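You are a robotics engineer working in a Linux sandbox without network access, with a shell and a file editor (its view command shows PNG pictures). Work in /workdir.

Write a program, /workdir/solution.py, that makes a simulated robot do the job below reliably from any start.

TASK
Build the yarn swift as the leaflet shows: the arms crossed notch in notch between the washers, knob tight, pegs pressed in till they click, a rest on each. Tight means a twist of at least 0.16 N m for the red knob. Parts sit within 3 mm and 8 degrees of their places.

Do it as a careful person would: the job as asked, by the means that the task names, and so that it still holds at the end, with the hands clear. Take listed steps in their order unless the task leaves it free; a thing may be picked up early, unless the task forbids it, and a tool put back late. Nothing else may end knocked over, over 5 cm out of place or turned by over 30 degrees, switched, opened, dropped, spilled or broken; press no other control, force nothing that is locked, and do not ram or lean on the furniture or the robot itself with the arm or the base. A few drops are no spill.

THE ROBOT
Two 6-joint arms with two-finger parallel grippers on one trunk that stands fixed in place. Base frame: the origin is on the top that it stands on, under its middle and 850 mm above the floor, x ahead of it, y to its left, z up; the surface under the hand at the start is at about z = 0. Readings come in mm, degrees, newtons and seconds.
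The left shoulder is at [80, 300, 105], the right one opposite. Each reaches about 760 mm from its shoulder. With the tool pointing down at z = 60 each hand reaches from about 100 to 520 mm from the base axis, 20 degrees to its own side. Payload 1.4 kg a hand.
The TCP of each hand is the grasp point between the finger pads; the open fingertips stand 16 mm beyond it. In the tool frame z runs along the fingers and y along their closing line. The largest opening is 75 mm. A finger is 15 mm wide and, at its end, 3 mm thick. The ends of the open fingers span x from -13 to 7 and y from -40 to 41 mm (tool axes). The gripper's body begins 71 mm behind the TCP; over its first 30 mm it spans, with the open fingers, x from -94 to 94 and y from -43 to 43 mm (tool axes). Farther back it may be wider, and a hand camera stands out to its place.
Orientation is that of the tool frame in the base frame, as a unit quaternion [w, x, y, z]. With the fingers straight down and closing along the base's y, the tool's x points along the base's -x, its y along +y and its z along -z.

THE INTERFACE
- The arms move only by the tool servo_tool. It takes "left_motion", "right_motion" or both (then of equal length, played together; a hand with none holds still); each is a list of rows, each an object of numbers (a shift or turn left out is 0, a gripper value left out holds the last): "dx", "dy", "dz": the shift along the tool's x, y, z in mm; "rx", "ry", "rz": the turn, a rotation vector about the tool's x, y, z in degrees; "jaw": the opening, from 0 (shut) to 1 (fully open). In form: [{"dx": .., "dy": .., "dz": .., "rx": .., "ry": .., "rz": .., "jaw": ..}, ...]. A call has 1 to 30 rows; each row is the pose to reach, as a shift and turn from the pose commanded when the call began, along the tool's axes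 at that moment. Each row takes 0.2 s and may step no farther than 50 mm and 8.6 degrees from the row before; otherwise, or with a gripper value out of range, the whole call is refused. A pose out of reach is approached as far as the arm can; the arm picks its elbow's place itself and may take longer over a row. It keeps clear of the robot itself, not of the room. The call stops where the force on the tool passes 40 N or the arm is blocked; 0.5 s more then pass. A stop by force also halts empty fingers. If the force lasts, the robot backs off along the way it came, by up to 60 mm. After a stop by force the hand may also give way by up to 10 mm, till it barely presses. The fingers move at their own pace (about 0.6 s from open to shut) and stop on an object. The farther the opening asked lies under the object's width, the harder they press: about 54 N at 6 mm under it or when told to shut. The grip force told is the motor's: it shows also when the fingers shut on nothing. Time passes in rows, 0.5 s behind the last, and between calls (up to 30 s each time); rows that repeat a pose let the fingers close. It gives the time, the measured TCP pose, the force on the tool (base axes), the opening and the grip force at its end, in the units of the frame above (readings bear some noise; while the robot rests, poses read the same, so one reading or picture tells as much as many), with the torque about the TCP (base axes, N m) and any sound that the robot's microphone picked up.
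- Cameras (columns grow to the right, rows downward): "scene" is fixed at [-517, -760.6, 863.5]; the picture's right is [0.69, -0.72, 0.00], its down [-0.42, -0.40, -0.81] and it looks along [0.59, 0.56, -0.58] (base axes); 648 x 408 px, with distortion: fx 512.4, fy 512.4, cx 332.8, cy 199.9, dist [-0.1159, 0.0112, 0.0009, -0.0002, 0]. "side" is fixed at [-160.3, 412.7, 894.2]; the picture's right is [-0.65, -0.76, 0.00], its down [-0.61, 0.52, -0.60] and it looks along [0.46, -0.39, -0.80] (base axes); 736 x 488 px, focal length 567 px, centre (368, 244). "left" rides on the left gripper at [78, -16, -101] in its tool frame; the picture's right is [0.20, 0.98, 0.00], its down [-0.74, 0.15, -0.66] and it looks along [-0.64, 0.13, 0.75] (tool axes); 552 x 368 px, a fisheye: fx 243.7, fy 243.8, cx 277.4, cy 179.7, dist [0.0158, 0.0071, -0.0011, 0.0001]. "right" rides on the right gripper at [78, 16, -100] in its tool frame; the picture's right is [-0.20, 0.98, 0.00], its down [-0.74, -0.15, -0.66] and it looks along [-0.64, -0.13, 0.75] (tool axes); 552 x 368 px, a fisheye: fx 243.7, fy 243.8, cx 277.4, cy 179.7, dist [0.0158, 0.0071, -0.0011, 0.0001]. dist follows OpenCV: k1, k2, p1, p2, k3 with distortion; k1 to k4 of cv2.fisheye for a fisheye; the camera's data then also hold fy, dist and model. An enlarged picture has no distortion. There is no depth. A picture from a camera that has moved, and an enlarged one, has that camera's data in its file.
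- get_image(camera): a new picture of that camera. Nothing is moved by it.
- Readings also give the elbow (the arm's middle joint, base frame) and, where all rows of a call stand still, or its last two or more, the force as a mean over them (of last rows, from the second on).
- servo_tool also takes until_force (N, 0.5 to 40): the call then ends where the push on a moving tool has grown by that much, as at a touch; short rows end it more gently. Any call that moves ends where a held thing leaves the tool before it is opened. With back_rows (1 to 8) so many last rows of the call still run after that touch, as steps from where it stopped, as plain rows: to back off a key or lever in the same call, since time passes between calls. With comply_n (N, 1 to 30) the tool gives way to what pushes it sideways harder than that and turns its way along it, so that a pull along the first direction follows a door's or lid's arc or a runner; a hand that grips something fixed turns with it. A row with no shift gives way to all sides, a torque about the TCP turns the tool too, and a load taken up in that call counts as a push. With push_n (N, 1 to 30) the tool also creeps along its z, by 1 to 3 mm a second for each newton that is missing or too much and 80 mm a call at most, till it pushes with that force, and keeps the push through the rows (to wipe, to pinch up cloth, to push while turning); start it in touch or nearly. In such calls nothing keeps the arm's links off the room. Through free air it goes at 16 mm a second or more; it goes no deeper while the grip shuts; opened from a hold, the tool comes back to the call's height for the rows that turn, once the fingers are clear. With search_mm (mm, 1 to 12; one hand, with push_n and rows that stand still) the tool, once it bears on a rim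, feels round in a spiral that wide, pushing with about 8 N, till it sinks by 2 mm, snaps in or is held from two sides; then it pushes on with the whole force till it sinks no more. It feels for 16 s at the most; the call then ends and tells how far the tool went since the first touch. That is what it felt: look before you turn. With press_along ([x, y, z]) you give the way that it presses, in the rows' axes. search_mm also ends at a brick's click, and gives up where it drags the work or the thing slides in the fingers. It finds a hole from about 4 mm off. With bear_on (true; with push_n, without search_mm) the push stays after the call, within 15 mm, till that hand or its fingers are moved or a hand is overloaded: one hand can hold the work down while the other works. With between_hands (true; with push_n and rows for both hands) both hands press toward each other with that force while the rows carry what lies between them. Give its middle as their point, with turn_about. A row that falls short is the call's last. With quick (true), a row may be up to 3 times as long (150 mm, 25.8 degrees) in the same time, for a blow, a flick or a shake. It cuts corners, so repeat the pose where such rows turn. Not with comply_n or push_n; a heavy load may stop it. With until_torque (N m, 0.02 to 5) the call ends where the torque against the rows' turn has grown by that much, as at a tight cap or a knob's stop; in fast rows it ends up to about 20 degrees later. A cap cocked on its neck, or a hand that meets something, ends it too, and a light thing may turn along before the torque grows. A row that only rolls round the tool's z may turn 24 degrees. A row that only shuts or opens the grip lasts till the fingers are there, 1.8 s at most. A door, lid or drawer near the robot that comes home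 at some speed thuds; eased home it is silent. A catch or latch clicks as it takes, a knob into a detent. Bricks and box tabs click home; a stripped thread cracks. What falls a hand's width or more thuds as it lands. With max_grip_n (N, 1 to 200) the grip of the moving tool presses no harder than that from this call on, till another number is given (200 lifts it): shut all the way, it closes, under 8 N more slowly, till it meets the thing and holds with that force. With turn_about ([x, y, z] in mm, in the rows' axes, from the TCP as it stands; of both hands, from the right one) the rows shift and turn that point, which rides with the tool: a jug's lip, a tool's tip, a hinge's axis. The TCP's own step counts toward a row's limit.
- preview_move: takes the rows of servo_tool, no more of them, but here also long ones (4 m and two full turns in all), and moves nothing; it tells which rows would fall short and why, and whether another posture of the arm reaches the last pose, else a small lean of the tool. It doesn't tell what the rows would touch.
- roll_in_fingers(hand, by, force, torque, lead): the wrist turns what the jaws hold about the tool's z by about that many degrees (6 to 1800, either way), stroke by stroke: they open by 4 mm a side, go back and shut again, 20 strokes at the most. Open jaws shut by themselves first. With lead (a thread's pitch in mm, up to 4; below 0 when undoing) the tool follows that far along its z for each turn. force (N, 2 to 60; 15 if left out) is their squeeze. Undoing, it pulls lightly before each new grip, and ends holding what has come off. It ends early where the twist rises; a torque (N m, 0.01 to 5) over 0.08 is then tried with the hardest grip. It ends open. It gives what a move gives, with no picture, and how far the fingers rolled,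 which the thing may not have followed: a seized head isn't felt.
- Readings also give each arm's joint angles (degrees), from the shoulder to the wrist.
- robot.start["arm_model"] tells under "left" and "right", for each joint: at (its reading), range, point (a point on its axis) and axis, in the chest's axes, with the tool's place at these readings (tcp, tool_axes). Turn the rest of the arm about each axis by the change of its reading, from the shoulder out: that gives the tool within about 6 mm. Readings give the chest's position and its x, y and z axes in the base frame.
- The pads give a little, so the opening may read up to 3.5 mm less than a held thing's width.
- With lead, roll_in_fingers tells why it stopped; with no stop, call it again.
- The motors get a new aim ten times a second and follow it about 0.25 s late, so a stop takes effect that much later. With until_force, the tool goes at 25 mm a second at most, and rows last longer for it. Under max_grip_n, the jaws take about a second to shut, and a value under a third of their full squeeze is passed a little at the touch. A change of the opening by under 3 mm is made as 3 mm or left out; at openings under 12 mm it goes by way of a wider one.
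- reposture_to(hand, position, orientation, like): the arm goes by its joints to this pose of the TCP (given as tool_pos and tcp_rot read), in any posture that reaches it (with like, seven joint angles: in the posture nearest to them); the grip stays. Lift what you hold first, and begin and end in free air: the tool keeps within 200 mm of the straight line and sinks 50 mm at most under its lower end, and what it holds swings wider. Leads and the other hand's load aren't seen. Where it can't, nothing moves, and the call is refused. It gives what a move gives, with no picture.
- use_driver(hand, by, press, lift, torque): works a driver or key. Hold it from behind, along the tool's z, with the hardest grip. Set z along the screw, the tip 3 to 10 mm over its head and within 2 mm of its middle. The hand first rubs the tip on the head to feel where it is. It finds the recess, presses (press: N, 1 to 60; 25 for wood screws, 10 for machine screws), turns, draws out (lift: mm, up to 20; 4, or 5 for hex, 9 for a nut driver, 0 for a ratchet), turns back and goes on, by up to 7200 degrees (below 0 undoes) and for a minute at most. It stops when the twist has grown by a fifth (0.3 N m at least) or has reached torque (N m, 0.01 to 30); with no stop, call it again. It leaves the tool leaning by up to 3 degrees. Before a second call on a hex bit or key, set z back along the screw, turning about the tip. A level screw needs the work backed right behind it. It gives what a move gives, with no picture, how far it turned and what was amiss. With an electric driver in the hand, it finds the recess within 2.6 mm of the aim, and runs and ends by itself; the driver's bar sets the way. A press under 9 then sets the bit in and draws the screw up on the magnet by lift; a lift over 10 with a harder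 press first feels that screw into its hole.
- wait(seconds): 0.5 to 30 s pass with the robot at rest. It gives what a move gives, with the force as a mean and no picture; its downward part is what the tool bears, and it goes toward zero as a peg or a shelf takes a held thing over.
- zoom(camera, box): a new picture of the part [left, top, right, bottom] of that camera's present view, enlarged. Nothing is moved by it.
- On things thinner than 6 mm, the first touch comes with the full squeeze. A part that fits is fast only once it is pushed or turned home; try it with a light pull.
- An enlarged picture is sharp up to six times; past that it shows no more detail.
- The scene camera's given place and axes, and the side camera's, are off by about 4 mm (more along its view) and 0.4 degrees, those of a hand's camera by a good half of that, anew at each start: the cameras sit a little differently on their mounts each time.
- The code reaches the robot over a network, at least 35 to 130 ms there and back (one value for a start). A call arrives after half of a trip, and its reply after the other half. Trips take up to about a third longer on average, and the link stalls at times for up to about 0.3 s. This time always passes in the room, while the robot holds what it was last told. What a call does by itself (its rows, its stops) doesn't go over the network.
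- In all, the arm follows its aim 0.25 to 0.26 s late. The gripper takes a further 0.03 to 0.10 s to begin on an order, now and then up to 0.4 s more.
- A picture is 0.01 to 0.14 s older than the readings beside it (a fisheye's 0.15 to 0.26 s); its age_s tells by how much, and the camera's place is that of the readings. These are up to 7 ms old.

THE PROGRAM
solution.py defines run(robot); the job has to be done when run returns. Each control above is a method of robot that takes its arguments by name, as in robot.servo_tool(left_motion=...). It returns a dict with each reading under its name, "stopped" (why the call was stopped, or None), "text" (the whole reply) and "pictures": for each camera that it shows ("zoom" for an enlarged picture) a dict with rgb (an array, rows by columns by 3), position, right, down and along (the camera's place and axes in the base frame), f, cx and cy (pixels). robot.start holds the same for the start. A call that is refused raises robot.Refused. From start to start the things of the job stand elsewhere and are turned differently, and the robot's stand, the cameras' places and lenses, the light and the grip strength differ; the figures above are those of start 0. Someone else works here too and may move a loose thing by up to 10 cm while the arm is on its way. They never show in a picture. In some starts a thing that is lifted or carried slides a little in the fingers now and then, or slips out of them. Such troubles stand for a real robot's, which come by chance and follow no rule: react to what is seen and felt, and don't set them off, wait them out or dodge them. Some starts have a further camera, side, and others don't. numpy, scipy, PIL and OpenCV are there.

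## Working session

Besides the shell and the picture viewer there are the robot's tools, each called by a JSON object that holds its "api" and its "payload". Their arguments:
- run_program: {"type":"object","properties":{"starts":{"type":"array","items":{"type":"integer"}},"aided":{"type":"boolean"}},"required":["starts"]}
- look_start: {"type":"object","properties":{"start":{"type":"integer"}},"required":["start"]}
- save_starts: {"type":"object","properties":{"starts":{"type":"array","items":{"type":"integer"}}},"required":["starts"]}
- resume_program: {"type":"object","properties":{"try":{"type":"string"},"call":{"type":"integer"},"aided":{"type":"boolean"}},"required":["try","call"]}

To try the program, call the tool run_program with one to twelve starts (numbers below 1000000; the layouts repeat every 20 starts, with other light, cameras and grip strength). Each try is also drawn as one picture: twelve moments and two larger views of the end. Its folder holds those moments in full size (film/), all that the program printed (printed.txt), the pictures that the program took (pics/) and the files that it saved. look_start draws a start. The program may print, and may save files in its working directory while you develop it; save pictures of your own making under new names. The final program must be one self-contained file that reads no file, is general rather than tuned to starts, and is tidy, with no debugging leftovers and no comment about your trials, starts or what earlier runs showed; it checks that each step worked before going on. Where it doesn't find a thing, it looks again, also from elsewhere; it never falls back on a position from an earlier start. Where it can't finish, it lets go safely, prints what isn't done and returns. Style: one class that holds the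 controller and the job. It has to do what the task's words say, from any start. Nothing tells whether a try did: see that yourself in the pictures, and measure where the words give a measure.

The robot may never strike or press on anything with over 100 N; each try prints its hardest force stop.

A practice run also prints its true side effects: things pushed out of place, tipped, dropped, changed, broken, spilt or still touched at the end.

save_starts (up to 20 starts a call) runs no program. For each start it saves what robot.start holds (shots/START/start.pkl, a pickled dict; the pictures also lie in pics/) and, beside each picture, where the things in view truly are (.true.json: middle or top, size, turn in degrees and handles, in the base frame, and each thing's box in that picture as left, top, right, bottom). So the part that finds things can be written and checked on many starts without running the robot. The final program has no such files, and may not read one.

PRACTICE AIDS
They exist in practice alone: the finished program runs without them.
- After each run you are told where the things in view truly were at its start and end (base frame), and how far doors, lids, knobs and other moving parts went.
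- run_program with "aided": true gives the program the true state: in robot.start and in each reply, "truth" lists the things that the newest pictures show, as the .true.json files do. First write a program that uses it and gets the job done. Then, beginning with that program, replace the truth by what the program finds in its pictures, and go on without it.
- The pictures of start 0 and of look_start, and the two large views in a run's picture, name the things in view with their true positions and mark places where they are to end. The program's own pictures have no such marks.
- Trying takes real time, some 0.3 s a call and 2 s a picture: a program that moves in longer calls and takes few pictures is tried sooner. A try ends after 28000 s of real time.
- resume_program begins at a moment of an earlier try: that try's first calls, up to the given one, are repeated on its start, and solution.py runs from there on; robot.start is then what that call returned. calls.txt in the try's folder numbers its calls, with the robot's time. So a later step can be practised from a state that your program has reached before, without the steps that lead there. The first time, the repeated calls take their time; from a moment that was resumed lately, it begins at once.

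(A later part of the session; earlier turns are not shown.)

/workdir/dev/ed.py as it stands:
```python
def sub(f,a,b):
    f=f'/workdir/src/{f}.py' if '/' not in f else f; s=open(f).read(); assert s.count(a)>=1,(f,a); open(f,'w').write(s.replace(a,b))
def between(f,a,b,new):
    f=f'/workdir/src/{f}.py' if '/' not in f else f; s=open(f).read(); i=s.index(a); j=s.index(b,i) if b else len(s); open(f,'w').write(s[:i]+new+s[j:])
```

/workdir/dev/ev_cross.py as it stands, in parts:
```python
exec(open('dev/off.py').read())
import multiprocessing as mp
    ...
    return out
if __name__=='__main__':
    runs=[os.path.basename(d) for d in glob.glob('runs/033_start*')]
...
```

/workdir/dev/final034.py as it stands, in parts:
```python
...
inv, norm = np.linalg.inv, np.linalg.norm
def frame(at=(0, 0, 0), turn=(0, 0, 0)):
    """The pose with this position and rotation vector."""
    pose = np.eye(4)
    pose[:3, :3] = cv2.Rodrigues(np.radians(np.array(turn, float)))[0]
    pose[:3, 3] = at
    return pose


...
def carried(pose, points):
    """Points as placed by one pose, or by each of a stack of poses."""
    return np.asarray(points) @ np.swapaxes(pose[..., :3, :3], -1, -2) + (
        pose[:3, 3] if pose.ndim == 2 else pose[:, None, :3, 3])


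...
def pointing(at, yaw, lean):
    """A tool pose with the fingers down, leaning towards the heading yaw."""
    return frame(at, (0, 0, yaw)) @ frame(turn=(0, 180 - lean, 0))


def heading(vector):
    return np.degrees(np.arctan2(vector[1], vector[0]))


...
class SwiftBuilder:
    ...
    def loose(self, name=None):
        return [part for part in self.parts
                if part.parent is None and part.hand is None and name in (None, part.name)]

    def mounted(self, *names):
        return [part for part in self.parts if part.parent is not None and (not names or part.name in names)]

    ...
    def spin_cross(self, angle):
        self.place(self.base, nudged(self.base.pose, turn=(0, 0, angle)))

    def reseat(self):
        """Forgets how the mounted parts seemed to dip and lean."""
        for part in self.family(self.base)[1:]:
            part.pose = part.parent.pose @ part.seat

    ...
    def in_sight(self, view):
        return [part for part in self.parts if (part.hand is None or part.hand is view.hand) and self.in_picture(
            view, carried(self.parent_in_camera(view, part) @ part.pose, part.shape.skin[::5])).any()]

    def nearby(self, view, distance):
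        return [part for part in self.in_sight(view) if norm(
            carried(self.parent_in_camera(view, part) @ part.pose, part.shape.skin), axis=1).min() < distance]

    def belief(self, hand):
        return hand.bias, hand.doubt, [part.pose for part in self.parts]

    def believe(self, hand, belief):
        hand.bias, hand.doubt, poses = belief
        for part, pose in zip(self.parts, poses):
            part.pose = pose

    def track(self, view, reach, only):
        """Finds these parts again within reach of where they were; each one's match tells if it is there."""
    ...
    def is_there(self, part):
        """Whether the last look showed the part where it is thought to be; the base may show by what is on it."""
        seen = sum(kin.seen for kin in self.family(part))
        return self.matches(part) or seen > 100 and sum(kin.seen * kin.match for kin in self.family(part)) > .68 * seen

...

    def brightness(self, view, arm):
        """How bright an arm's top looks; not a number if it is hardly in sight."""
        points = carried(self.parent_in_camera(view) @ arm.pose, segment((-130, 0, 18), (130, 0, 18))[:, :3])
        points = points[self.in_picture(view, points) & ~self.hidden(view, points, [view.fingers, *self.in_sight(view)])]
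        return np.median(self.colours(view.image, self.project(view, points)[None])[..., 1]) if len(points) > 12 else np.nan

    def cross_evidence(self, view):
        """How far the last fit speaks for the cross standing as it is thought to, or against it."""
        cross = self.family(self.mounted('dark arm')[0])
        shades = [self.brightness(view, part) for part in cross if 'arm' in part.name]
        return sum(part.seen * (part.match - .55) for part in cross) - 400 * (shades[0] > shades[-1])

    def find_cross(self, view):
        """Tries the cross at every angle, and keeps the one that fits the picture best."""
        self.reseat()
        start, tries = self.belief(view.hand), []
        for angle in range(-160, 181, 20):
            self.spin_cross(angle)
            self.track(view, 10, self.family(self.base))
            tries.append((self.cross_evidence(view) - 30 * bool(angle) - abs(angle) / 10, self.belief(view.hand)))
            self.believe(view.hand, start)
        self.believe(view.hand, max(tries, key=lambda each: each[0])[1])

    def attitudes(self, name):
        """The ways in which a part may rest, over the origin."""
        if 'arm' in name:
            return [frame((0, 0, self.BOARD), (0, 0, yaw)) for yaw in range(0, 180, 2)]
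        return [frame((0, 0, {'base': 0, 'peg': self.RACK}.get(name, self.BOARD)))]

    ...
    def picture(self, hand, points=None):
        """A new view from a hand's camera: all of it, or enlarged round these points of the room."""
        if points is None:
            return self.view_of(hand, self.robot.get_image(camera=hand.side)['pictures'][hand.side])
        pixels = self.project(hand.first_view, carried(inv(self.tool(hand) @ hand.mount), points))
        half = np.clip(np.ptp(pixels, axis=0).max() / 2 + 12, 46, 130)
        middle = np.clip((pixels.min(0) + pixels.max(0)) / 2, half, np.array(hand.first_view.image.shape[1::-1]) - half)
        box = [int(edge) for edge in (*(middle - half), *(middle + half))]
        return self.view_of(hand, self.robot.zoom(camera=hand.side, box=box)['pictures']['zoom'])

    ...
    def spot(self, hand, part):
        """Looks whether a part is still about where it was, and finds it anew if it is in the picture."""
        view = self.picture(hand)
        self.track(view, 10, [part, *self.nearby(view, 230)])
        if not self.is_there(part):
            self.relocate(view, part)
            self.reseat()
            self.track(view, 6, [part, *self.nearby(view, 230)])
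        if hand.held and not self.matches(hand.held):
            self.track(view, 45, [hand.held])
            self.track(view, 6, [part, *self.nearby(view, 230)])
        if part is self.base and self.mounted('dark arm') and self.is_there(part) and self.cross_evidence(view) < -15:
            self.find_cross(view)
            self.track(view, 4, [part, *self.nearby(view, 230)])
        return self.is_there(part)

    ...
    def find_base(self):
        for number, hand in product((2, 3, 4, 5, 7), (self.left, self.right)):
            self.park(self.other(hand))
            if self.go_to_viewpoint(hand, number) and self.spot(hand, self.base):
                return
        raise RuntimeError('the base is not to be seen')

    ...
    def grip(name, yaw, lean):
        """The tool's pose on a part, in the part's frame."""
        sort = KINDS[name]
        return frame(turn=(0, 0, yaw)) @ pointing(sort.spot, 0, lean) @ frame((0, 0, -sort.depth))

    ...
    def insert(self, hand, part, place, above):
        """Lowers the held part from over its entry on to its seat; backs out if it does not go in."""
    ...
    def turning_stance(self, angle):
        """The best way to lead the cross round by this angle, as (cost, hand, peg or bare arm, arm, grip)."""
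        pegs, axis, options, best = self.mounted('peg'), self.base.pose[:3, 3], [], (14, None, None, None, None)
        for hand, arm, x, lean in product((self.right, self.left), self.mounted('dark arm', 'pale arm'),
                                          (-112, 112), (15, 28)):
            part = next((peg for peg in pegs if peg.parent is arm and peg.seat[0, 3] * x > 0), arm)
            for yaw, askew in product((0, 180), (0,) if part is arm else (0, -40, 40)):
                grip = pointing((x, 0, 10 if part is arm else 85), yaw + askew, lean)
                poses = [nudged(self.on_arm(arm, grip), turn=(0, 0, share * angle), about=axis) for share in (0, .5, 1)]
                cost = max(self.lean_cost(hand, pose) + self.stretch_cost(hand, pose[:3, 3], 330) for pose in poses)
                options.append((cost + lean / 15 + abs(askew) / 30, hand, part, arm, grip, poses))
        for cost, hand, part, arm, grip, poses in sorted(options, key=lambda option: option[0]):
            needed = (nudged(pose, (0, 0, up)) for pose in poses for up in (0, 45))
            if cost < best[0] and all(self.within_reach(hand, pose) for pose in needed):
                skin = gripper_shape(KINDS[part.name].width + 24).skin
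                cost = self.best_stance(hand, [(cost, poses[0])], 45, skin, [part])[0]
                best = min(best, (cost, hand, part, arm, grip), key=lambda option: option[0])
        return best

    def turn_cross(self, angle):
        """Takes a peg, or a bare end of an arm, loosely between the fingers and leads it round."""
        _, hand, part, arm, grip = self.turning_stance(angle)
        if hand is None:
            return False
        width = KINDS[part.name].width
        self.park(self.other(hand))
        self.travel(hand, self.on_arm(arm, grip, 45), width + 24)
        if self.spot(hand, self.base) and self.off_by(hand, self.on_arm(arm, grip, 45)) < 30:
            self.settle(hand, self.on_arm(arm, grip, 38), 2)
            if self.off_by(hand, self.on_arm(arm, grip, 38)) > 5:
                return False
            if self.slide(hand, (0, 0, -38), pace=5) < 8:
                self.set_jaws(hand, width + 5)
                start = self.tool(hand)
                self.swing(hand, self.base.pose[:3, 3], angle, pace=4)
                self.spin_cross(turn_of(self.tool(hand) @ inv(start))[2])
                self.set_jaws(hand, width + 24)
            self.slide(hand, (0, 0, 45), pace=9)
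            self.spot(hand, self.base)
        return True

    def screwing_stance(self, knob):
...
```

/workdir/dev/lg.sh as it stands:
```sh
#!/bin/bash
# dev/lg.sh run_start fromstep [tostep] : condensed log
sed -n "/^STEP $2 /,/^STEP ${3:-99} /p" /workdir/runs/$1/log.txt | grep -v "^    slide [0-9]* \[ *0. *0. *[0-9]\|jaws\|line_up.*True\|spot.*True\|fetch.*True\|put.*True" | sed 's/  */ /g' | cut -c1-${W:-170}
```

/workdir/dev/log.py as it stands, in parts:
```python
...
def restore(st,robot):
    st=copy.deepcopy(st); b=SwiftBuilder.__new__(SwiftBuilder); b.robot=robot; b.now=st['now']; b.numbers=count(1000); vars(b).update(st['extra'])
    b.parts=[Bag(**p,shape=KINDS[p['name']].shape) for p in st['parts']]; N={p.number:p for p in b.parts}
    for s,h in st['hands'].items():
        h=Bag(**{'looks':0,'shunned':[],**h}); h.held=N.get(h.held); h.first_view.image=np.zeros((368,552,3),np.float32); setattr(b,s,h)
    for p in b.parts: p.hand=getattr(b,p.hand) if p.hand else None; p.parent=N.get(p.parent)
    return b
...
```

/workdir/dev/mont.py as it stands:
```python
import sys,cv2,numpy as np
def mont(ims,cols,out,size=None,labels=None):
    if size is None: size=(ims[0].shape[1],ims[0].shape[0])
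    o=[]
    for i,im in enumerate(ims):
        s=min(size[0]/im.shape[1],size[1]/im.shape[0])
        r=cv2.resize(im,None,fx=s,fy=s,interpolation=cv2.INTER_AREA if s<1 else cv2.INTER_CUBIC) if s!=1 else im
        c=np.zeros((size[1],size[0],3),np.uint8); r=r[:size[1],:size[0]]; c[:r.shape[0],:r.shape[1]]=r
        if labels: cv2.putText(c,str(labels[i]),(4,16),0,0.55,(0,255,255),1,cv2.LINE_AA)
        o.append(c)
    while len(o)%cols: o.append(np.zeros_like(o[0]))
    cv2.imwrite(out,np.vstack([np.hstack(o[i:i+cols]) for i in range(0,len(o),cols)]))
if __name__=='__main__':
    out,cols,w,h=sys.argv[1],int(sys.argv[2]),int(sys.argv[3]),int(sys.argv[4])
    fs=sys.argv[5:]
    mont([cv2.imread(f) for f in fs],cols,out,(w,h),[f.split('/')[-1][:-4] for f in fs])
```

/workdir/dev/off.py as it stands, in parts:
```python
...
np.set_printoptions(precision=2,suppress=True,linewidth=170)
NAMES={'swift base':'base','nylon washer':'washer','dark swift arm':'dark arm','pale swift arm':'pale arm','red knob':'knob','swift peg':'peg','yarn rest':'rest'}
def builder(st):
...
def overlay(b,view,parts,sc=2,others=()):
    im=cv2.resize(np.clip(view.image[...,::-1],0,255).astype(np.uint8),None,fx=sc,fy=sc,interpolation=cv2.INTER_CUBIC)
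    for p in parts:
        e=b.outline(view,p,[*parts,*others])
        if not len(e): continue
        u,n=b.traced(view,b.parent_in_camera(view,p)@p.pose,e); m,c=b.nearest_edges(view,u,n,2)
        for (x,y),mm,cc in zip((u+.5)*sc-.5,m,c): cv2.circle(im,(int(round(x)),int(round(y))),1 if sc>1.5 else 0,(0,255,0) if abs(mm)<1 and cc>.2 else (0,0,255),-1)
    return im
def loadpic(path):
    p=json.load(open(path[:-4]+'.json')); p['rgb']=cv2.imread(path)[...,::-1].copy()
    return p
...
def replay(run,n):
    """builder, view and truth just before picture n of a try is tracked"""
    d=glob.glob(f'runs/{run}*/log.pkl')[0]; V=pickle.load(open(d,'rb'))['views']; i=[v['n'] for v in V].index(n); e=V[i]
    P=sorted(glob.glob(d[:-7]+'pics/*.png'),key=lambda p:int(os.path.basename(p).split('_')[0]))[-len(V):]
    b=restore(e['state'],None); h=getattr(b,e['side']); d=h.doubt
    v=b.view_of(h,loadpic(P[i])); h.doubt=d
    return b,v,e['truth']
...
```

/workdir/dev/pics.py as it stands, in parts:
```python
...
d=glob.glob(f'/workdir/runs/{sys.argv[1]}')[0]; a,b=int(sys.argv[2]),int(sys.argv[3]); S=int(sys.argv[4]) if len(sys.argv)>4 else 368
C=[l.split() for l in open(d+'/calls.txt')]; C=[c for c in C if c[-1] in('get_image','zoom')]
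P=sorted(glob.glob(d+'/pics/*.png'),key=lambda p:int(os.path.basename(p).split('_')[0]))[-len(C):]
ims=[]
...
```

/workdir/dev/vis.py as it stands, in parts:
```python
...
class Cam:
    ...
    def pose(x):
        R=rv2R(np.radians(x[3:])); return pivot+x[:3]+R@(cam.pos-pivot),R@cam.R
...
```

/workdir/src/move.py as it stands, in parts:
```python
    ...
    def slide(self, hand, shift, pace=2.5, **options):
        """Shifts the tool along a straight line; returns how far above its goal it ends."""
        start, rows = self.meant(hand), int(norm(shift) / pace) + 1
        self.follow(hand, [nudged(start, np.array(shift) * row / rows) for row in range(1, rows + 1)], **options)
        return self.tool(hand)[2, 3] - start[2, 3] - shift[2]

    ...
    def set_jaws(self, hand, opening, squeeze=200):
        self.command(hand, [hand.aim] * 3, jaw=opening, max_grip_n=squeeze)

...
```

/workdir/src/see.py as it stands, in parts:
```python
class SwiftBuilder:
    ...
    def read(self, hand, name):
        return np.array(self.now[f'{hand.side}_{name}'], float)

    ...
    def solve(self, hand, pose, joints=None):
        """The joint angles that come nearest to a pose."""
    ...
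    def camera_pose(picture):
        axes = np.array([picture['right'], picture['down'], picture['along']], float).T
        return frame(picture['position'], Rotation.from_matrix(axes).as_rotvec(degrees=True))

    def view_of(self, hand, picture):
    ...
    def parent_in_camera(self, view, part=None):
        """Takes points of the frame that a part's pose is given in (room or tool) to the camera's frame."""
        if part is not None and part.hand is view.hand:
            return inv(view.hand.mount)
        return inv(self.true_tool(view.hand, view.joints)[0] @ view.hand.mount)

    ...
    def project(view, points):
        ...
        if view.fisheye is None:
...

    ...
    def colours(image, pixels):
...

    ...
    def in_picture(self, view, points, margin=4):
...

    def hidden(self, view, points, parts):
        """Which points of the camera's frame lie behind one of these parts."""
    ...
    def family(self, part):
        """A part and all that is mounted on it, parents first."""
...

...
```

View /tmp/v/m.png

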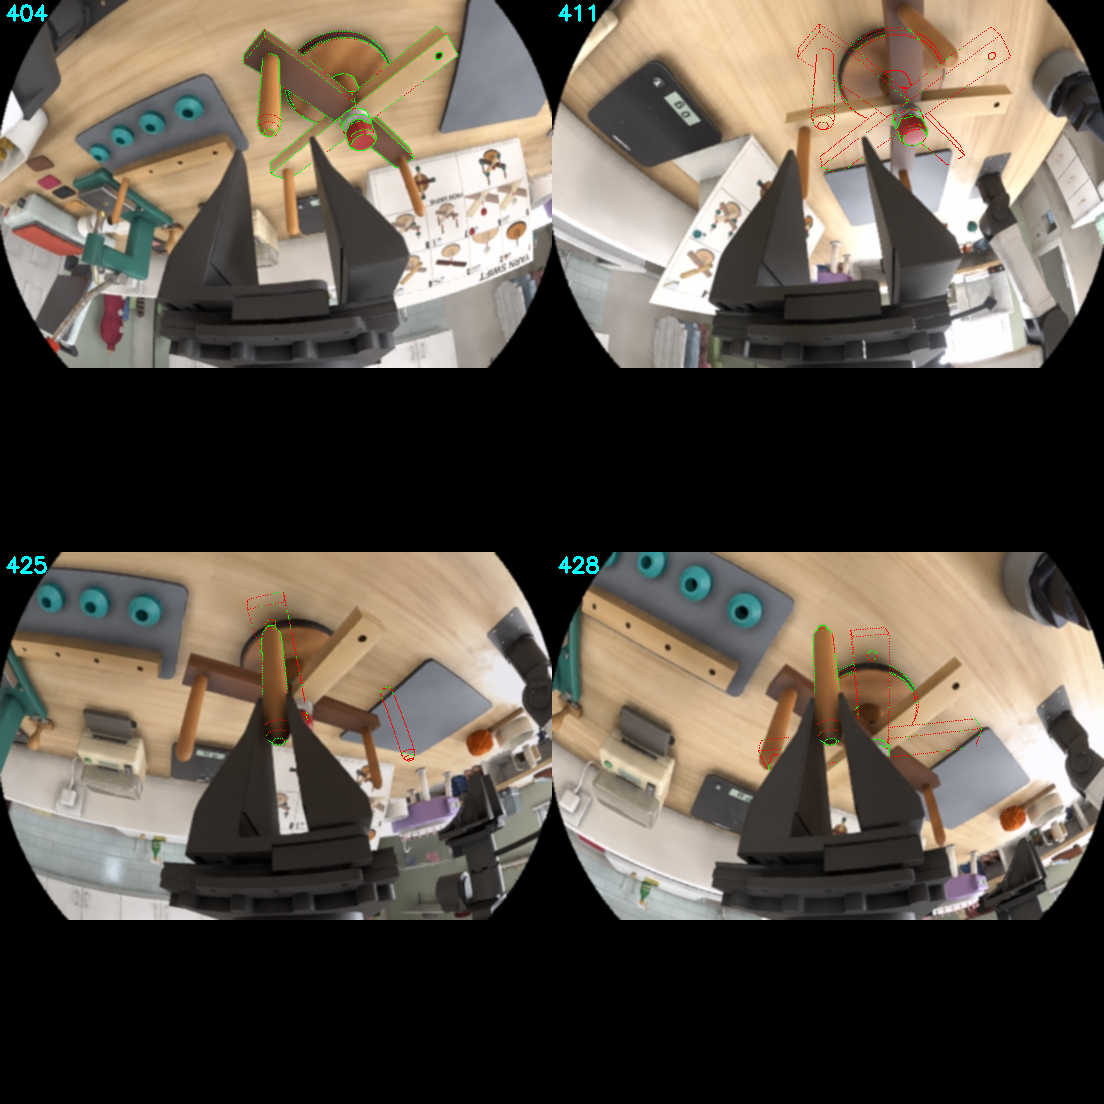

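```bash
cd /workdir && cat > dev/cross_cases.py <<'E'
exec(open('dev/off.py').read())
def pic_of(run,n):
    d=f'runs/{run}'; C=[l.split() for l in open(d+'/calls.txt')]; C=[c for c in C if c[-1] in('get_image','zoom')]
    P=sorted(glob.glob(d+'/pics/*.png'),key=lambda p:int(os.path.basename(p).split('_')[0]))[-len(C):]
    return loadpic(P[[int(c[0]) for c in C].index(n)])
def see(b,h,pic,width):
    b.now=dict(b.now); b.now[h.side+'_width']=width
    j=b.solve(h,b.camera_pose(pic)@inv(h.told_mount),np.array([30,0,100,70,90,0.])); b.joints=lambda hand:j
    v=b.view_of(h,pic); b.picture=lambda hand,points=None:v
    return v
def case(st,views,pegs,truth):
    """state of run 040 with two pegs on, laid on the pictures of run 035"""
    L=pickle.load(open(f'runs/040_start{st}/log.pkl','rb')); b=restore(L['saved'][8][2],None); h=b.right
    dark,pale=b.mounted('dark arm','pale arm'); b.reseat(); b.spin_cross(truth-heading(dark.pose[:,0]))
    for p,(arm,at) in zip(b.mounted('peg'),pegs):
        p.parent=(dark,pale)[arm]; x=carried(inv(p.parent.pose),[*at,70])[0]; p.seat=frame((112*np.sign(x),0,7))
    b.reseat(); see(b,h,pic_of(f'035_start{st}',views[0]),38); b.spot(h,b.base); b.spot(h,b.base)
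    return b,h
def report(b): return 'dark %.0f'%heading(b.mounted('dark arm')[0].pose[:,0])+''.join(' %s%d/%d'%(p.name[:3],p.match*100,p.seen) for p in b.family(b.base) if p.seen>20)
if __name__=='__main__':
  for st,views,truth in ((94,(326,333),-48),(99,(383,390),-48)):
    b,h=case(st,views,[(1,(199,-96)),(0,(361,-105))],truth); print(st,report(b))
    b.spin_cross(90); v=see(b,h,pic_of(f'035_start{st}',views[1]),38)
    ev=b.cross_evidence
    def loud(view):
        e=ev(view)
        if e>-130: print('    %.0f'%e,report(b))
        return e
    b.cross_evidence=loud
    print(b.spot(h,b.base),report(b))
E
python3 dev/cross_cases.py
```

```text
94 dark -47 bas73/323 pal82/353
False dark 43 bas36/324 pal12/352
99 dark -49 bas76/326 pal83/352
False dark 41 bas30/327 pal14/350
```

```bash
cd /workdir && cat > /tmp/t2.py <<'E'
__name__='x'
exec(open('dev/cross_cases.py').read())
ims=[]
for st,views,truth in ((94,(326,333,343),-48),(99,(383,390,401),-48)):
    b,h=case(st,views,[(1,(199,-96)),(0,(361,-105))],truth); print(st,report(b),[(p.name,p.pose[:3,3]) for p in b.mounted('peg')])
    v=b.picture(h); ims.append(overlay(b,v,b.family(b.base),1))
    b.spin_cross(90)
    peg=b.loose('peg')[0]; peg.pose=peg.seat=inv(b.grip('peg',0,15)); h.held,peg.hand,peg.play=peg,h,b.HELD
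    v=see(b,h,pic_of(f'035_start{st}',views[2]),12.6)
    ev=b.cross_evidence
    def loud(view):
        e=ev(view)
        if e>-130 or len(seen)==0: print('    %.0f'%e,report(b))
        seen.append(1)
        return e
    seen=[]
    b.cross_evidence=loud
    print(b.spot(h,b.base),report(b)); ims.append(overlay(b,v,[*b.family(b.base),peg],1))
cv2.imwrite('/tmp/v/m.png',np.vstack([np.hstack(ims[:2]),np.hstack(ims[2:])]))
E
python3 /tmp/t2.py
```

```text
94 dark -47 bas73/323 pal82/353 [('peg', array([356.82, -98.66,  65.76])), ('peg', array([362.8 ,  59.31,  65.38]))]
    16 dark 37 bas73/302 dar67/129
True dark 37 bas73/302 dar67/129
99 dark -49 bas76/326 pal83/352 [('peg', array([ 351.81, -119.88,   63.42])), ('peg', array([363.28,  37.88,  65.79]))]
    -23 dark 35 bas62/356 dar36/128
    -77 dark 34 bas72/306 dar21/207 pal86/302 peg17/202 peg27/99 was17/51
    35 dark 33 bas72/304 dar68/151 pal87/303 peg13/200 was22/48
    91 dark 124 bas73/301 dar89/293 pal93/116 peg78/172 peg7/196
    97 dark 124 bas73/301 dar89/292 pal92/100 peg77/172 peg12/193
    38 dark -146 bas73/306 dar21/208 pal98/293 peg80/203 peg20/209 was45/51 kno23/21
    258 dark -147 bas72/305 dar94/100 pal98/293 peg79/203 peg77/172
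True dark -147 bas73/306 dar92/103 peg78/173
```

View /tmp/v/m.png

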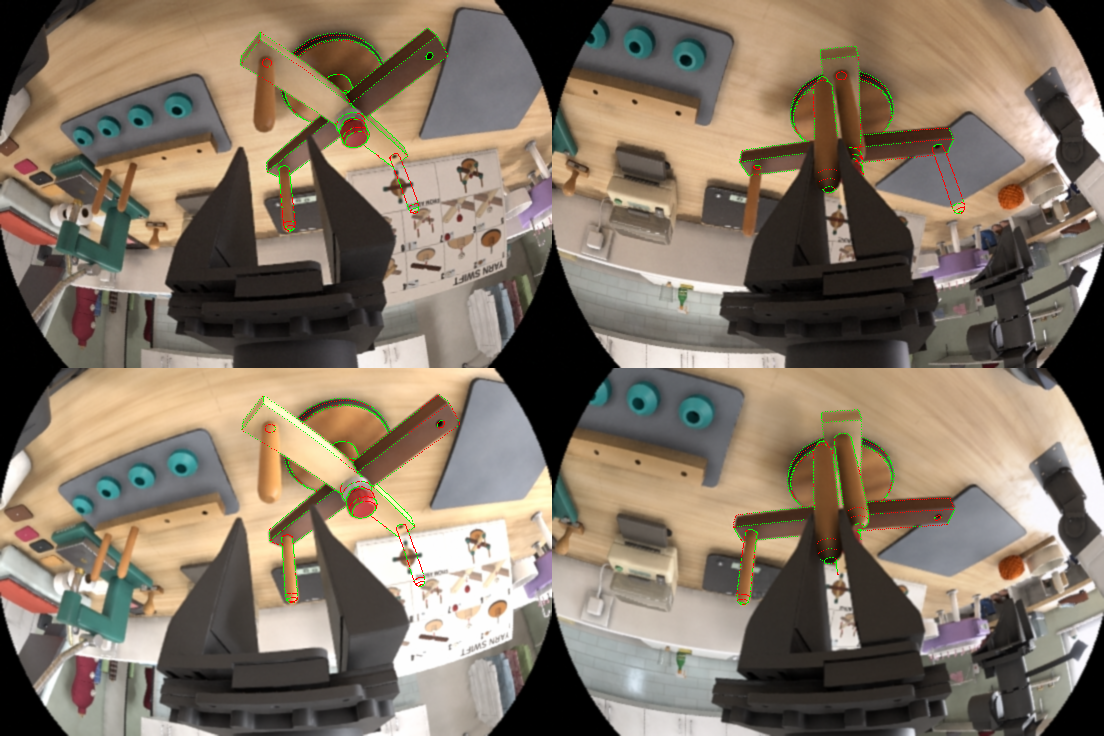

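```bash
cd /workdir && python3 - <<'E'
import sys; sys.path.insert(0,'dev')
from ed import *
between('find','    def brightness(self, view, arm):','    def cross_evidence','''    def brightness(self, view, arm):
        """How bright an arm's top looks; not a number if it is hardly in sight."""
        top = list(product(range(-126, 127, 3), (-11, -4, 4, 11), (18,)))
        points = carried(self.parent_in_camera(view) @ arm.pose, top)
        points = points[self.in_picture(view, points) & ~self.hidden(view, points, [view.fingers, *self.in_sight(view)])]
        return np.median(self.colours(view.image, self.project(view, points)[None])[..., 1]) if len(points) > 24 else np.nan

''')
between('find','    def find_cross(self, view):','    def attitudes','''    def find_cross(self, view):
        """Tries the cross at every angle, and keeps the one that fits the picture best."""
        self.reseat()
        start, tries = self.belief(view.hand), [(-np.inf, self.belief(view.hand))]
        for angle in range(-160, 181, 20):
            self.spin_cross(angle)
            self.track(view, 10, self.family(self.base))
            if self.is_there(self.base):
                tries.append((self.cross_evidence(view) - 30 * bool(angle) - abs(angle) / 10, self.belief(view.hand)))
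            self.believe(view.hand, start)
        self.believe(view.hand, max(tries, key=lambda each: each[0])[1])

''')
sub('job',"self.mounted('dark arm') and self.is_there(part) and self.cross_evidence(view) < -15:","self.mounted('dark arm') and (not self.is_there(part) or self.cross_evidence(view) < -15):")
sub('job',"grip = pointing((x, 0, 10 if part is arm else 85), yaw + askew, lean)","grip = pointing((x, 0, 10 if part is arm else 85), yaw + askew, lean) @ frame((6 * (part is not arm), 0, 0))")
sub('job',"""                self.set_jaws(hand, width + 5)
""","""                self.set_jaws(hand, width + (5 if part is arm else 3))
""")
sub('job',"""            self.slide(hand, (0, 0, 45), pace=9)
            self.spot(hand, self.base)
""","""            self.slide(hand, (0, 0, 45), pace=9)
            if not self.spot(hand, self.base):
                self.find_base()
""")
sub('/workdir/dev/cross_cases.py',"dark,pale=b.mounted('dark arm','pale arm');","dark,pale=b.mounted('dark arm')[0],b.mounted('pale arm')[0];")
E
awk 'length>125{print FILENAME": "FNR": "length}' src/*.py; python3 dev/cross_cases.py; python3 /tmp/t2.py
```

```text
94 dark -47 bas72/322 pal90/353 peg72/195
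    317 dark -6 bas80/317 dar98/356 pal91/216 peg78/199 peg97/87 was82/92 kno89/199
    316 dark -6 bas80/318 dar98/356 pal91/216 peg77/199 peg97/87 was84/89 kno88/199
    115 dark 174 bas81/316 dar92/353 pal83/250 peg11/201 was84/75 kno88/199
    115 dark 174 bas81/316 dar92/353 pal83/250 peg11/201 was84/75 kno88/199
True dark -5 bas79/323 pal91/215 peg79/198 peg97/90
99 dark -49 bas77/325 pal91/352 peg82/203
    352 dark -24 bas62/294 dar98/358 pal90/252 peg83/203 peg88/150 was81/105 kno91/199
    330 dark -24 bas62/296 dar98/360 pal91/253 peg71/197 peg88/150 was84/105 kno91/199
    128 dark 156 bas62/294 dar90/368 pal81/282 peg15/197 was81/105 kno90/199
    145 dark 156 bas62/295 dar90/368 pal81/283 peg19/202 was83/105 kno88/199
True dark -24 bas63/292 dar98/356 pal91/251 peg71/197 peg88/149
94 dark -47 bas72/322 pal90/353 peg72/195 [('peg', array([199.19, -93.11,  66.56])), ('peg', array([357.16, -98.53,  65.42]))]
    16 dark 37 bas73/302 dar67/129
True dark 37 bas73/302 dar67/129
99 dark -49 bas77/325 pal91/352 peg82/203 [('peg', array([ 194.28, -108.55,   66.92])), ('peg', array([ 352.12, -120.24,   63.41]))]
    -426 dark 36 bas63/346 dar34/126
    253 dark -56 bas72/301 dar98/293 pal93/99 peg77/172 peg79/203
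    254 dark -56 bas72/301 dar98/293 pal93/101 peg76/173 peg79/203
    50 dark 124 bas73/301 dar86/307 pal67/152 peg21/201 was26/46
    50 dark 124 bas73/301 dar86/307 pal68/148 peg22/200 was25/48
True dark -57 bas72/304 pal92/102 peg76/174
```

```bash
cd /workdir && cat > /tmp/t3.py <<'E'
__name__='x'
exec(open('dev/cross_cases.py').read())
st,views=94,(326,333,343)
b,h=case(st,views,[(1,(199,-96)),(0,(361,-105))],-48); b.spin_cross(90)
peg=b.loose('peg')[0]; peg.pose=peg.seat=inv(b.grip('peg',0,15)); h.held,peg.hand,peg.play=peg,h,b.HELD
v=see(b,h,pic_of(f'035_start{st}',views[2]),12.6); b.spot(h,b.base)
for arm in b.mounted('dark arm','pale arm'):
    top = list(product(range(-126, 127, 3), (-11, -4, 4, 11), (18,)))
    points = carried(b.parent_in_camera(v) @ arm.pose, top)
    points = points[b.in_picture(v, points) & ~b.hidden(v, points, [v.fingers, *b.in_sight(v)])]
    c=b.colours(v.image, b.project(v, points)[None])[0]
    print(arm.name,len(points),np.percentile(c[:,1],[10,25,50,75,90]),np.median(np.log(c[:,0]/c[:,1])))
E
python3 /tmp/t3.py
cat > dev/ev_shade.py <<'E'
exec(open('dev/off.py').read())
import multiprocessing as mp
cv2.setNumThreads(1)
def one(run):
    out=[]; d=glob.glob(f'runs/{run}/log.pkl')[0]; V=pickle.load(open(d,'rb'))['views']
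    P=sorted(glob.glob(d[:-7]+'pics/*.png'),key=lambda p:int(os.path.basename(p).split('_')[0]))[-len(V):]
    for i,e in enumerate(V):
        if sum(p['parent'] is not None for p in e['state']['parts'])<3 or 'zoom' in P[i] or i%2: continue
        b=restore(e['state'],None); h=getattr(b,e['side']); dd=h.doubt; v=b.view_of(h,loadpic(P[i])); h.doubt=dd
        if not any('arm' in p.name and p.parent for p in b.nearby(v,160)): continue
        b.track(v,10,[b.base,*b.nearby(v,230)])
        if not b.is_there(b.base): continue
        r=[]
        for name in ('dark arm','pale arm'):
            arm=b.mounted(name)[0]; top = list(product(range(-126, 127, 3), (-11, -4, 4, 11), (18,)))
            p = carried(b.parent_in_camera(v) @ arm.pose, top); p = p[b.in_picture(v, p) & ~b.hidden(v, p, [v.fingers, *b.in_sight(v)])]
            c=b.colours(v.image, b.project(v, p)[None])[0] if len(p) else np.full((1,3),np.nan)
            r+=[len(p),np.median(c[:,1]),np.median(np.log((c[:,0]+8)/(c[:,1]+8)))]
        out.append((run,e['n'],*r))
    return out
if __name__=='__main__':
    R=sum(mp.Pool(2).map(one,[os.path.basename(d) for d in glob.glob('runs/03[13]_start*')]),[]); pickle.dump(R,open('/tmp/sh.pkl','wb'))
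    A=np.array([r[2:] for r in R]); print(len(A)); q=[0,1,10,50,90,99,100]
    for k,n in enumerate('n_dark G_dark rg_dark n_pale G_pale rg_pale'.split()): print(n,np.nanpercentile(A[:,k],q))
    print('ratio',np.nanpercentile(A[:,4]/A[:,1],q),'drg',np.nanpercentile(A[:,2]-A[:,5],q))
E
OMP_NUM_THREADS=1 OPENBLAS_NUM_THREADS=1 timeout 560 python3 dev/ev_shade.py
```

```text
pale arm 230 [49.56 55.   65.53 84.59 89.38] 0.36326414
dark arm 113 [ 40.39  50.67  62.83  87.41 103.63] 0.4784953
118
n_dark [ 11.    22.19 130.7  259.   327.3  332.83 333.  ]
G_dark [ 38.28  42.55  54.66  68.92  84.76 106.42 131.57]
rg_dark [0.16 0.19 0.26 0.32 0.36 0.42 0.43]
n_pale [ 66.   118.51 139.   193.   231.2  282.66 299.  ]
G_pale [ 97.81 103.19 122.57 152.99 180.77 217.04 231.98]
rg_pale [0.09 0.12 0.14 0.19 0.22 0.23 0.25]
ratio [1.39 1.64 1.93 2.2  2.56 2.77 3.  ] drg [-0.01  0.04  0.08  0.13  0.19  0.23  0.25]
```

```bash
cd /workdir && python3 - <<'E'
import sys; sys.path.insert(0,'dev')
from ed import *
sub('find',"""        return sum(part.seen * (part.match - .55) for part in cross) - 400 * (shades[0] > shades[-1])
""","""        swapped = len(shades) == 2 and shades[1] < 1.25 * shades[0]
        return sum(part.seen * (part.match - .55) for part in cross) - 400 * swapped
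""")
E
python3 /tmp/t2.py | grep -v "^  "; W=150 dev/lg.sh 040_start94 1 2 | sed -n '8,62p' | sed 's/ T \[.*//' 
```

```text
94 dark -47 bas72/322 pal90/353 peg72/195 [('peg', array([199.19, -93.11,  66.56])), ('peg', array([357.16, -98.53,  65.42]))]
True dark -53 bas73/302 pal97/82 peg86/165
99 dark -49 bas77/325 pal91/352 peg82/203 [('peg', array([ 194.28, -108.55,   66.92])), ('peg', array([ 352.12, -120.24,   63.41]))]
True dark -57 bas72/304 pal92/102 peg76/174
 travel 55 left [312.7 -57.5 136.2] yaw -105 lean 25 True err [-3.9 0.1 0.4]
 track 56 F 10 *dar87/206[0.6,-2.0,1.0]y75.2(76) ^was96/78 bas83/242[1.0,-1.7,0.4]
 settle 58 off 1.0 trim [-0.2 -1. -0.2 -0.3 -0.2 0.2]
 track 59 Z 4 *dar89/126[2.4,-0.1,0.4]y75.1(76) ^was96/84 bas90/294[2.9,0.2,0.7]
 settle 61 off 0.6 trim [-0.2 -1. -0.2 -0.3 -0.2 0.2]
 slide 62 [-0. -0. -6.] short 1.1 lat [0.8 0.2] F [ 3.7 -5.6 1.6]
 slide 63 [-0. -0. -6.] short 1.0 lat [ 0.8 -0. ] F [ 4.1 -4.9 1.4]
 slide 64 [-0. -0. -5.] short 1.1 lat [0.7 0. ] F [ 5. -5.2 2.4]
 lower 64 True 
 slide 65 [-0. -0. -6.] short 3.1 lat [0.4 0.6] F [ 4.6 -4.8 2. ]
 slide 66 [-0. -0. -6.] short 9.2 lat [0.4 0.6] F [ 2.5 -5.3 3.9]
 lower 66 False 
 wiggle 68 None 
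 slide 69 [ 0. -0. -6.] short 7.5 lat [0.7 0.5] F [ 3.6 -4.2 4.2]
 lower 69 False 
 wiggle 71 None 
 slide 72 [ 0. -0. -6.] short 7.2 lat [0.8 0. ] F [ 3.1 -3.8 3.1]
 lower 72 False 
 wiggle 74 None 
 slide 75 [ 0. -0. -6.] short 8.4 lat [ 1.1 -0.3] F [ 3. -4.4 4.1]
 lower 75 False 
 insert 76 False 
 travel 77 left [312.9 -55.9 136.4] yaw -105 lean 25 True err [0.7 1.5 3.6]
 track 78 F 10 *dar89/197[3.0,-0.1,-1.1]y74.7(76) ^was89/92 bas81/248[3.1,-1.0,0.6]
 settle 79 off 0.5 trim [-0.2 -1. -0.2 -0.3 -0.2 0.2]
 track 80 Z 4 *dar85/120[3.3,-0.6,0.9]y75.2(76) ^was95/122 bas77/283[3.2,0.3,0.5]
 settle 82 off 0.3 trim [-0.2 -1. -0.2 -0.3 -0.2 0.2]
 slide 83 [-0. -0. -6.] short 0.5 lat [0.7 0.8] F [ 3. -5.5 2.6]
 slide 84 [-0. -0. -6.] short 1.3 lat [0.5 0.7] F [ 2.6 -5. 0.4]
 slide 85 [-0. -0. -5.3] short -0.1 lat [0.2 0.5] F [ 4. -4.5 0.8]
 lower 85 True 
 slide 86 [-0. -0. -6.] short 3.8 lat [-0.1 0.7] F [ 1.2 -3.4 0.6]
 slide 87 [-0. -0. -6.] short 9.3 lat [-0.3 0.9] F [ 2.7 -2.6 5.4]
 lower 87 False 
 wiggle 89 None 
 slide 90 [ 0. -0. -6.] short 8.1 lat [1.8 0.3] F [ 3.6 -3.7 4.5]
 lower 90 False 
 wiggle 92 None 
 slide 93 [ 0. -0. -6.] short 7.3 lat [0.3 0.3] F [ 2.4 -3.4 4. ]
 lower 93 False 
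 wiggle 95 None 
 slide 96 [ 0. -0. -6.] short 8.8 lat [ 1.2 -0.1] F [ 3. -3.8 4.4]
 lower 96 False 
 insert 97 False 
 travel 98 left [314.4 -55.5 135.1] yaw -105 lean 31 True err [0.8 1.4 8.1]
 track 99 F 10 *dar81/194[2.4,-0.8,0.5]y75.0(76) ^was95/69 bas86/212[3.6,0.4,0.4]
 settle 100 off 0.7 trim [-0.2 -1. -0.2 -0.3 -0.2 0.2]
 track 101 Z 4 *dar83/132[2.5,-0.6,1.1]y75.5(76) ^was83/123 bas65/274[3.4,-0.4,0.5]
 settle 103 off 0.7 trim [-0.2 -1. -0.2 -0.3 -0.2 0.2]
 slide 104 [ 0. -0. -6.] short 0.2 lat [0. 0.7] F [ 4.3 -3.9 0.7]
 slide 105 [ 0. -0. -6.] short -0.4 lat [0. 0.8] F [ 3. -4.6 0.8]
 slide 106 [ 0. -0. -3.6] short -2.5 lat [-0.4 1.8] F [ 2.9 -2.7 1. ]
 lower 106 True 
 slide 107 [ 0. -0. -6.] short 1.5 lat [-0.2 0.7] F [ 2.1 -2.7 2.3]
 slide 108 [ 0. -0. -6.] short 2.0 lat [-0.7 0.5] F [ 1.4 -2.3 1.6]
```

```bash
cd /workdir && grep -n "STEP" runs/031_start54/log.txt | sed -n 4,8p; W=170 dev/lg.sh 031_start54 4 6 | head -24; sed -n '/^STEP 4 /,/^STEP 5 /p' runs/031_start54/log.txt | grep "slide\|jaws" | sed 's/  */ /g; s/ T \[.*\] w/ w/' | head -12; grep -l "fetch [0-9]* False\|put [0-9]* False" runs/0[23]*/log.txt | tr '\n' ' '
```

```text
277:STEP 3 dark arm call 175 left 13 t 385.3
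318:STEP 4 pale arm call 205 left 12 t 440.9
388:STEP 5 washer call 256 left 11 t 545.8
426:STEP 6 knob call 284 left 10 t 595.6
590:STEP 7 knob call 399 left 10 t 861.1
STEP 4 pale arm call 205 left 12 t 440.9
 plan pale arm 4.1 left [389.5 287. 8.5] 25
 travel 206 left [389. 258.4 74.7] yaw -91 lean 25 True err [-0.2 1.9 4.7]
 track 207 F 10 pal91/278[-4.5,0.9,-0.2]
 settle 209 off 1.2 trim [-0.2 0.3 -0.6 0.5 -0.1 0. ]
 track 210 Z 4 pal92/300[-2.9,1.3,0.1]
 slide 211 [ 0. 0. -22.3] short -0.1 lat [0.5 0.8] F [-0.5 -0.2 2.5] T [0.06 0.09 0.04] w 48.5 0.1
 travel 215 left [316.2 15.6 126.7] yaw -15 lean 25 True err [0.2 0.7 0. ]
 track 216 F 10 ^dar96/385y75.6(76) ^was100/24 bas81/194[0.5,0.4,0.5] *pal92/202[-1.4,0.4,1.6]y-14.2(-14)
 settle 218 off 1.1 trim [-0.2 -0.7 -0.4 -0.1 -0.1 0.2]
 track 219 Z 4 ^dar96/165y75.5(76) bas71/228[2.5,2.3,0.5] *pal87/123[0.3,3.0,1.9]y-14.1(-14)
 settle 221 off 0.6 trim [-0.2 -0.7 -0.4 -0.1 -0.1 0.2]
 slide 222 [ 0. -0. -6.] short -1.8 lat [-0.4 0.9] F [ 2.2 -6.2 1. ] T [ 0.06 -0.02 0.04] w 29.5 53.0
 slide 223 [ 0. -0. -6.] short -0.6 lat [-0.7 0.5] F [ 2.3 -4.8 2.3] T [ 0.08 -0.03 0.07] w 29.5 53.1
 slide 224 [ 0. -0. -3.4] short 1.0 lat [-0.5 0.8] F [ 1. -4.1 1.2] T [ 0.05 -0.01 0.01] w 29.5 52.7
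 slide 225 [ 0. -0. -1.7] short 2.4 lat [-0.5 0.8] F [ 2. -3.2 4.5] T [0.05 0.07 0.07] w 29.5 52.7
 lower 225 True 
 track 226 F 4 ^dar96/386y75.8(76) bas80/146[1.5,2.4,0.7] *pal99/193[0.4,2.5,0.9]y-14.8(-15)
 swing 227 0.5855551909740898 True [-0.6 0.7 2.4] yaw -14 F [ 3. -3.9 3.5] T [ 0.04 0.12 -0.05] w 29.5 53.1
 track 228 F 4 ^dar96/394y76.1(76) bas80/145[1.5,2.2,0.5] *pal98/194[0.4,2.0,0.9]y-14.1(-14)
 slide 229 [-0.2 0.2 -6. ] short 8.7 lat [-0.4 0.5] F [ 1.8 -3.6 6.7] T [ 0.16 0.19 -0.09] w 29.5 53.0
 lower 229 False 
 wiggle 230 None 
 slide 231 [ 0. -0. -6.] short 4.9 lat [-1. 0.1] F [ 2.3 -1.4 3.1] T [ 0. 0.11 -0.05] w 29.5 52.4
 slide 211 [ 0. 0. -22.3] short -0.1 lat [0.5 0.8] F [-0.5 -0.2 2.5] w 48.5 0.1
 jaws 212 (0, 200) F [ 2. -0.3 5.6] w 29.6 53.8
 slide 213 [ 0. 0. 14.] short -4.6 lat [-1.3 0.7] F [ 0.3 -1.8 -3.6] w 29.6 53.5
 slide 214 [ 0. 0. 22.] short -3.9 lat [-2. 0.7] F [-0.6 -1.4 -3.1] w 29.6 53.0
 slide 222 [ 0. -0. -6.] short -1.8 lat [-0.4 0.9] F [ 2.2 -6.2 1. ] w 29.5 53.0
 slide 223 [ 0. -0. -6.] short -0.6 lat [-0.7 0.5] F [ 2.3 -4.8 2.3] w 29.5 53.1
 slide 224 [ 0. -0. -3.4] short 1.0 lat [-0.5 0.8] F [ 1. -4.1 1.2] w 29.5 52.7
 slide 225 [ 0. -0. -1.7] short 2.4 lat [-0.5 0.8] F [ 2. -3.2 4.5] w 29.5 52.7
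 slide 229 [-0.2 0.2 -6. ] short 8.7 lat [-0.4 0.5] F [ 1.8 -3.6 6.7] w 29.5 53.0
 slide 231 [ 0. -0. -6.] short 4.9 lat [-1. 0.1] F [ 2.3 -1.4 3.1] w 29.5 52.4
 slide 233 [ 0. -0. -6.] short -1.0 lat [-0.3 0.3] F [ 2.2 -3.4 1.4] w 29.5 52.8
 slide 234 [ 0. -0. -6.] short 4.7 lat [-0.4 0.3] F [ 2. -5. 3.5] w 29.5 52.8
runs/022_start0/log.txt runs/023_start0/log.txt runs/023_start1/log.txt runs/023_start2/log.txt runs/023_start3/log.txt runs/024_start1/log.txt runs/026_start2/log.txt runs/027_start1/log.txt runs/027_start14/log.txt runs/027_start17/log.txt runs/027_start3/log.txt runs/027_start4/log.txt runs/027_start5/log.txt runs/027_start6/log.txt runs/027_start7/log.txt runs/027_start8/log.txt runs/027_start9/log.txt runs/029_start20/log.txt runs/029_start23/log.txt runs/029_start29/log.txt runs/029_start31/log.txt runs/029_start32/log.txt runs/029_start35/log.txt runs/030_start28/log.txt runs/030_start35/log.txt runs/031_start54/log.txt runs/031_start57/log.txt runs/033_start60/log.txt 
```

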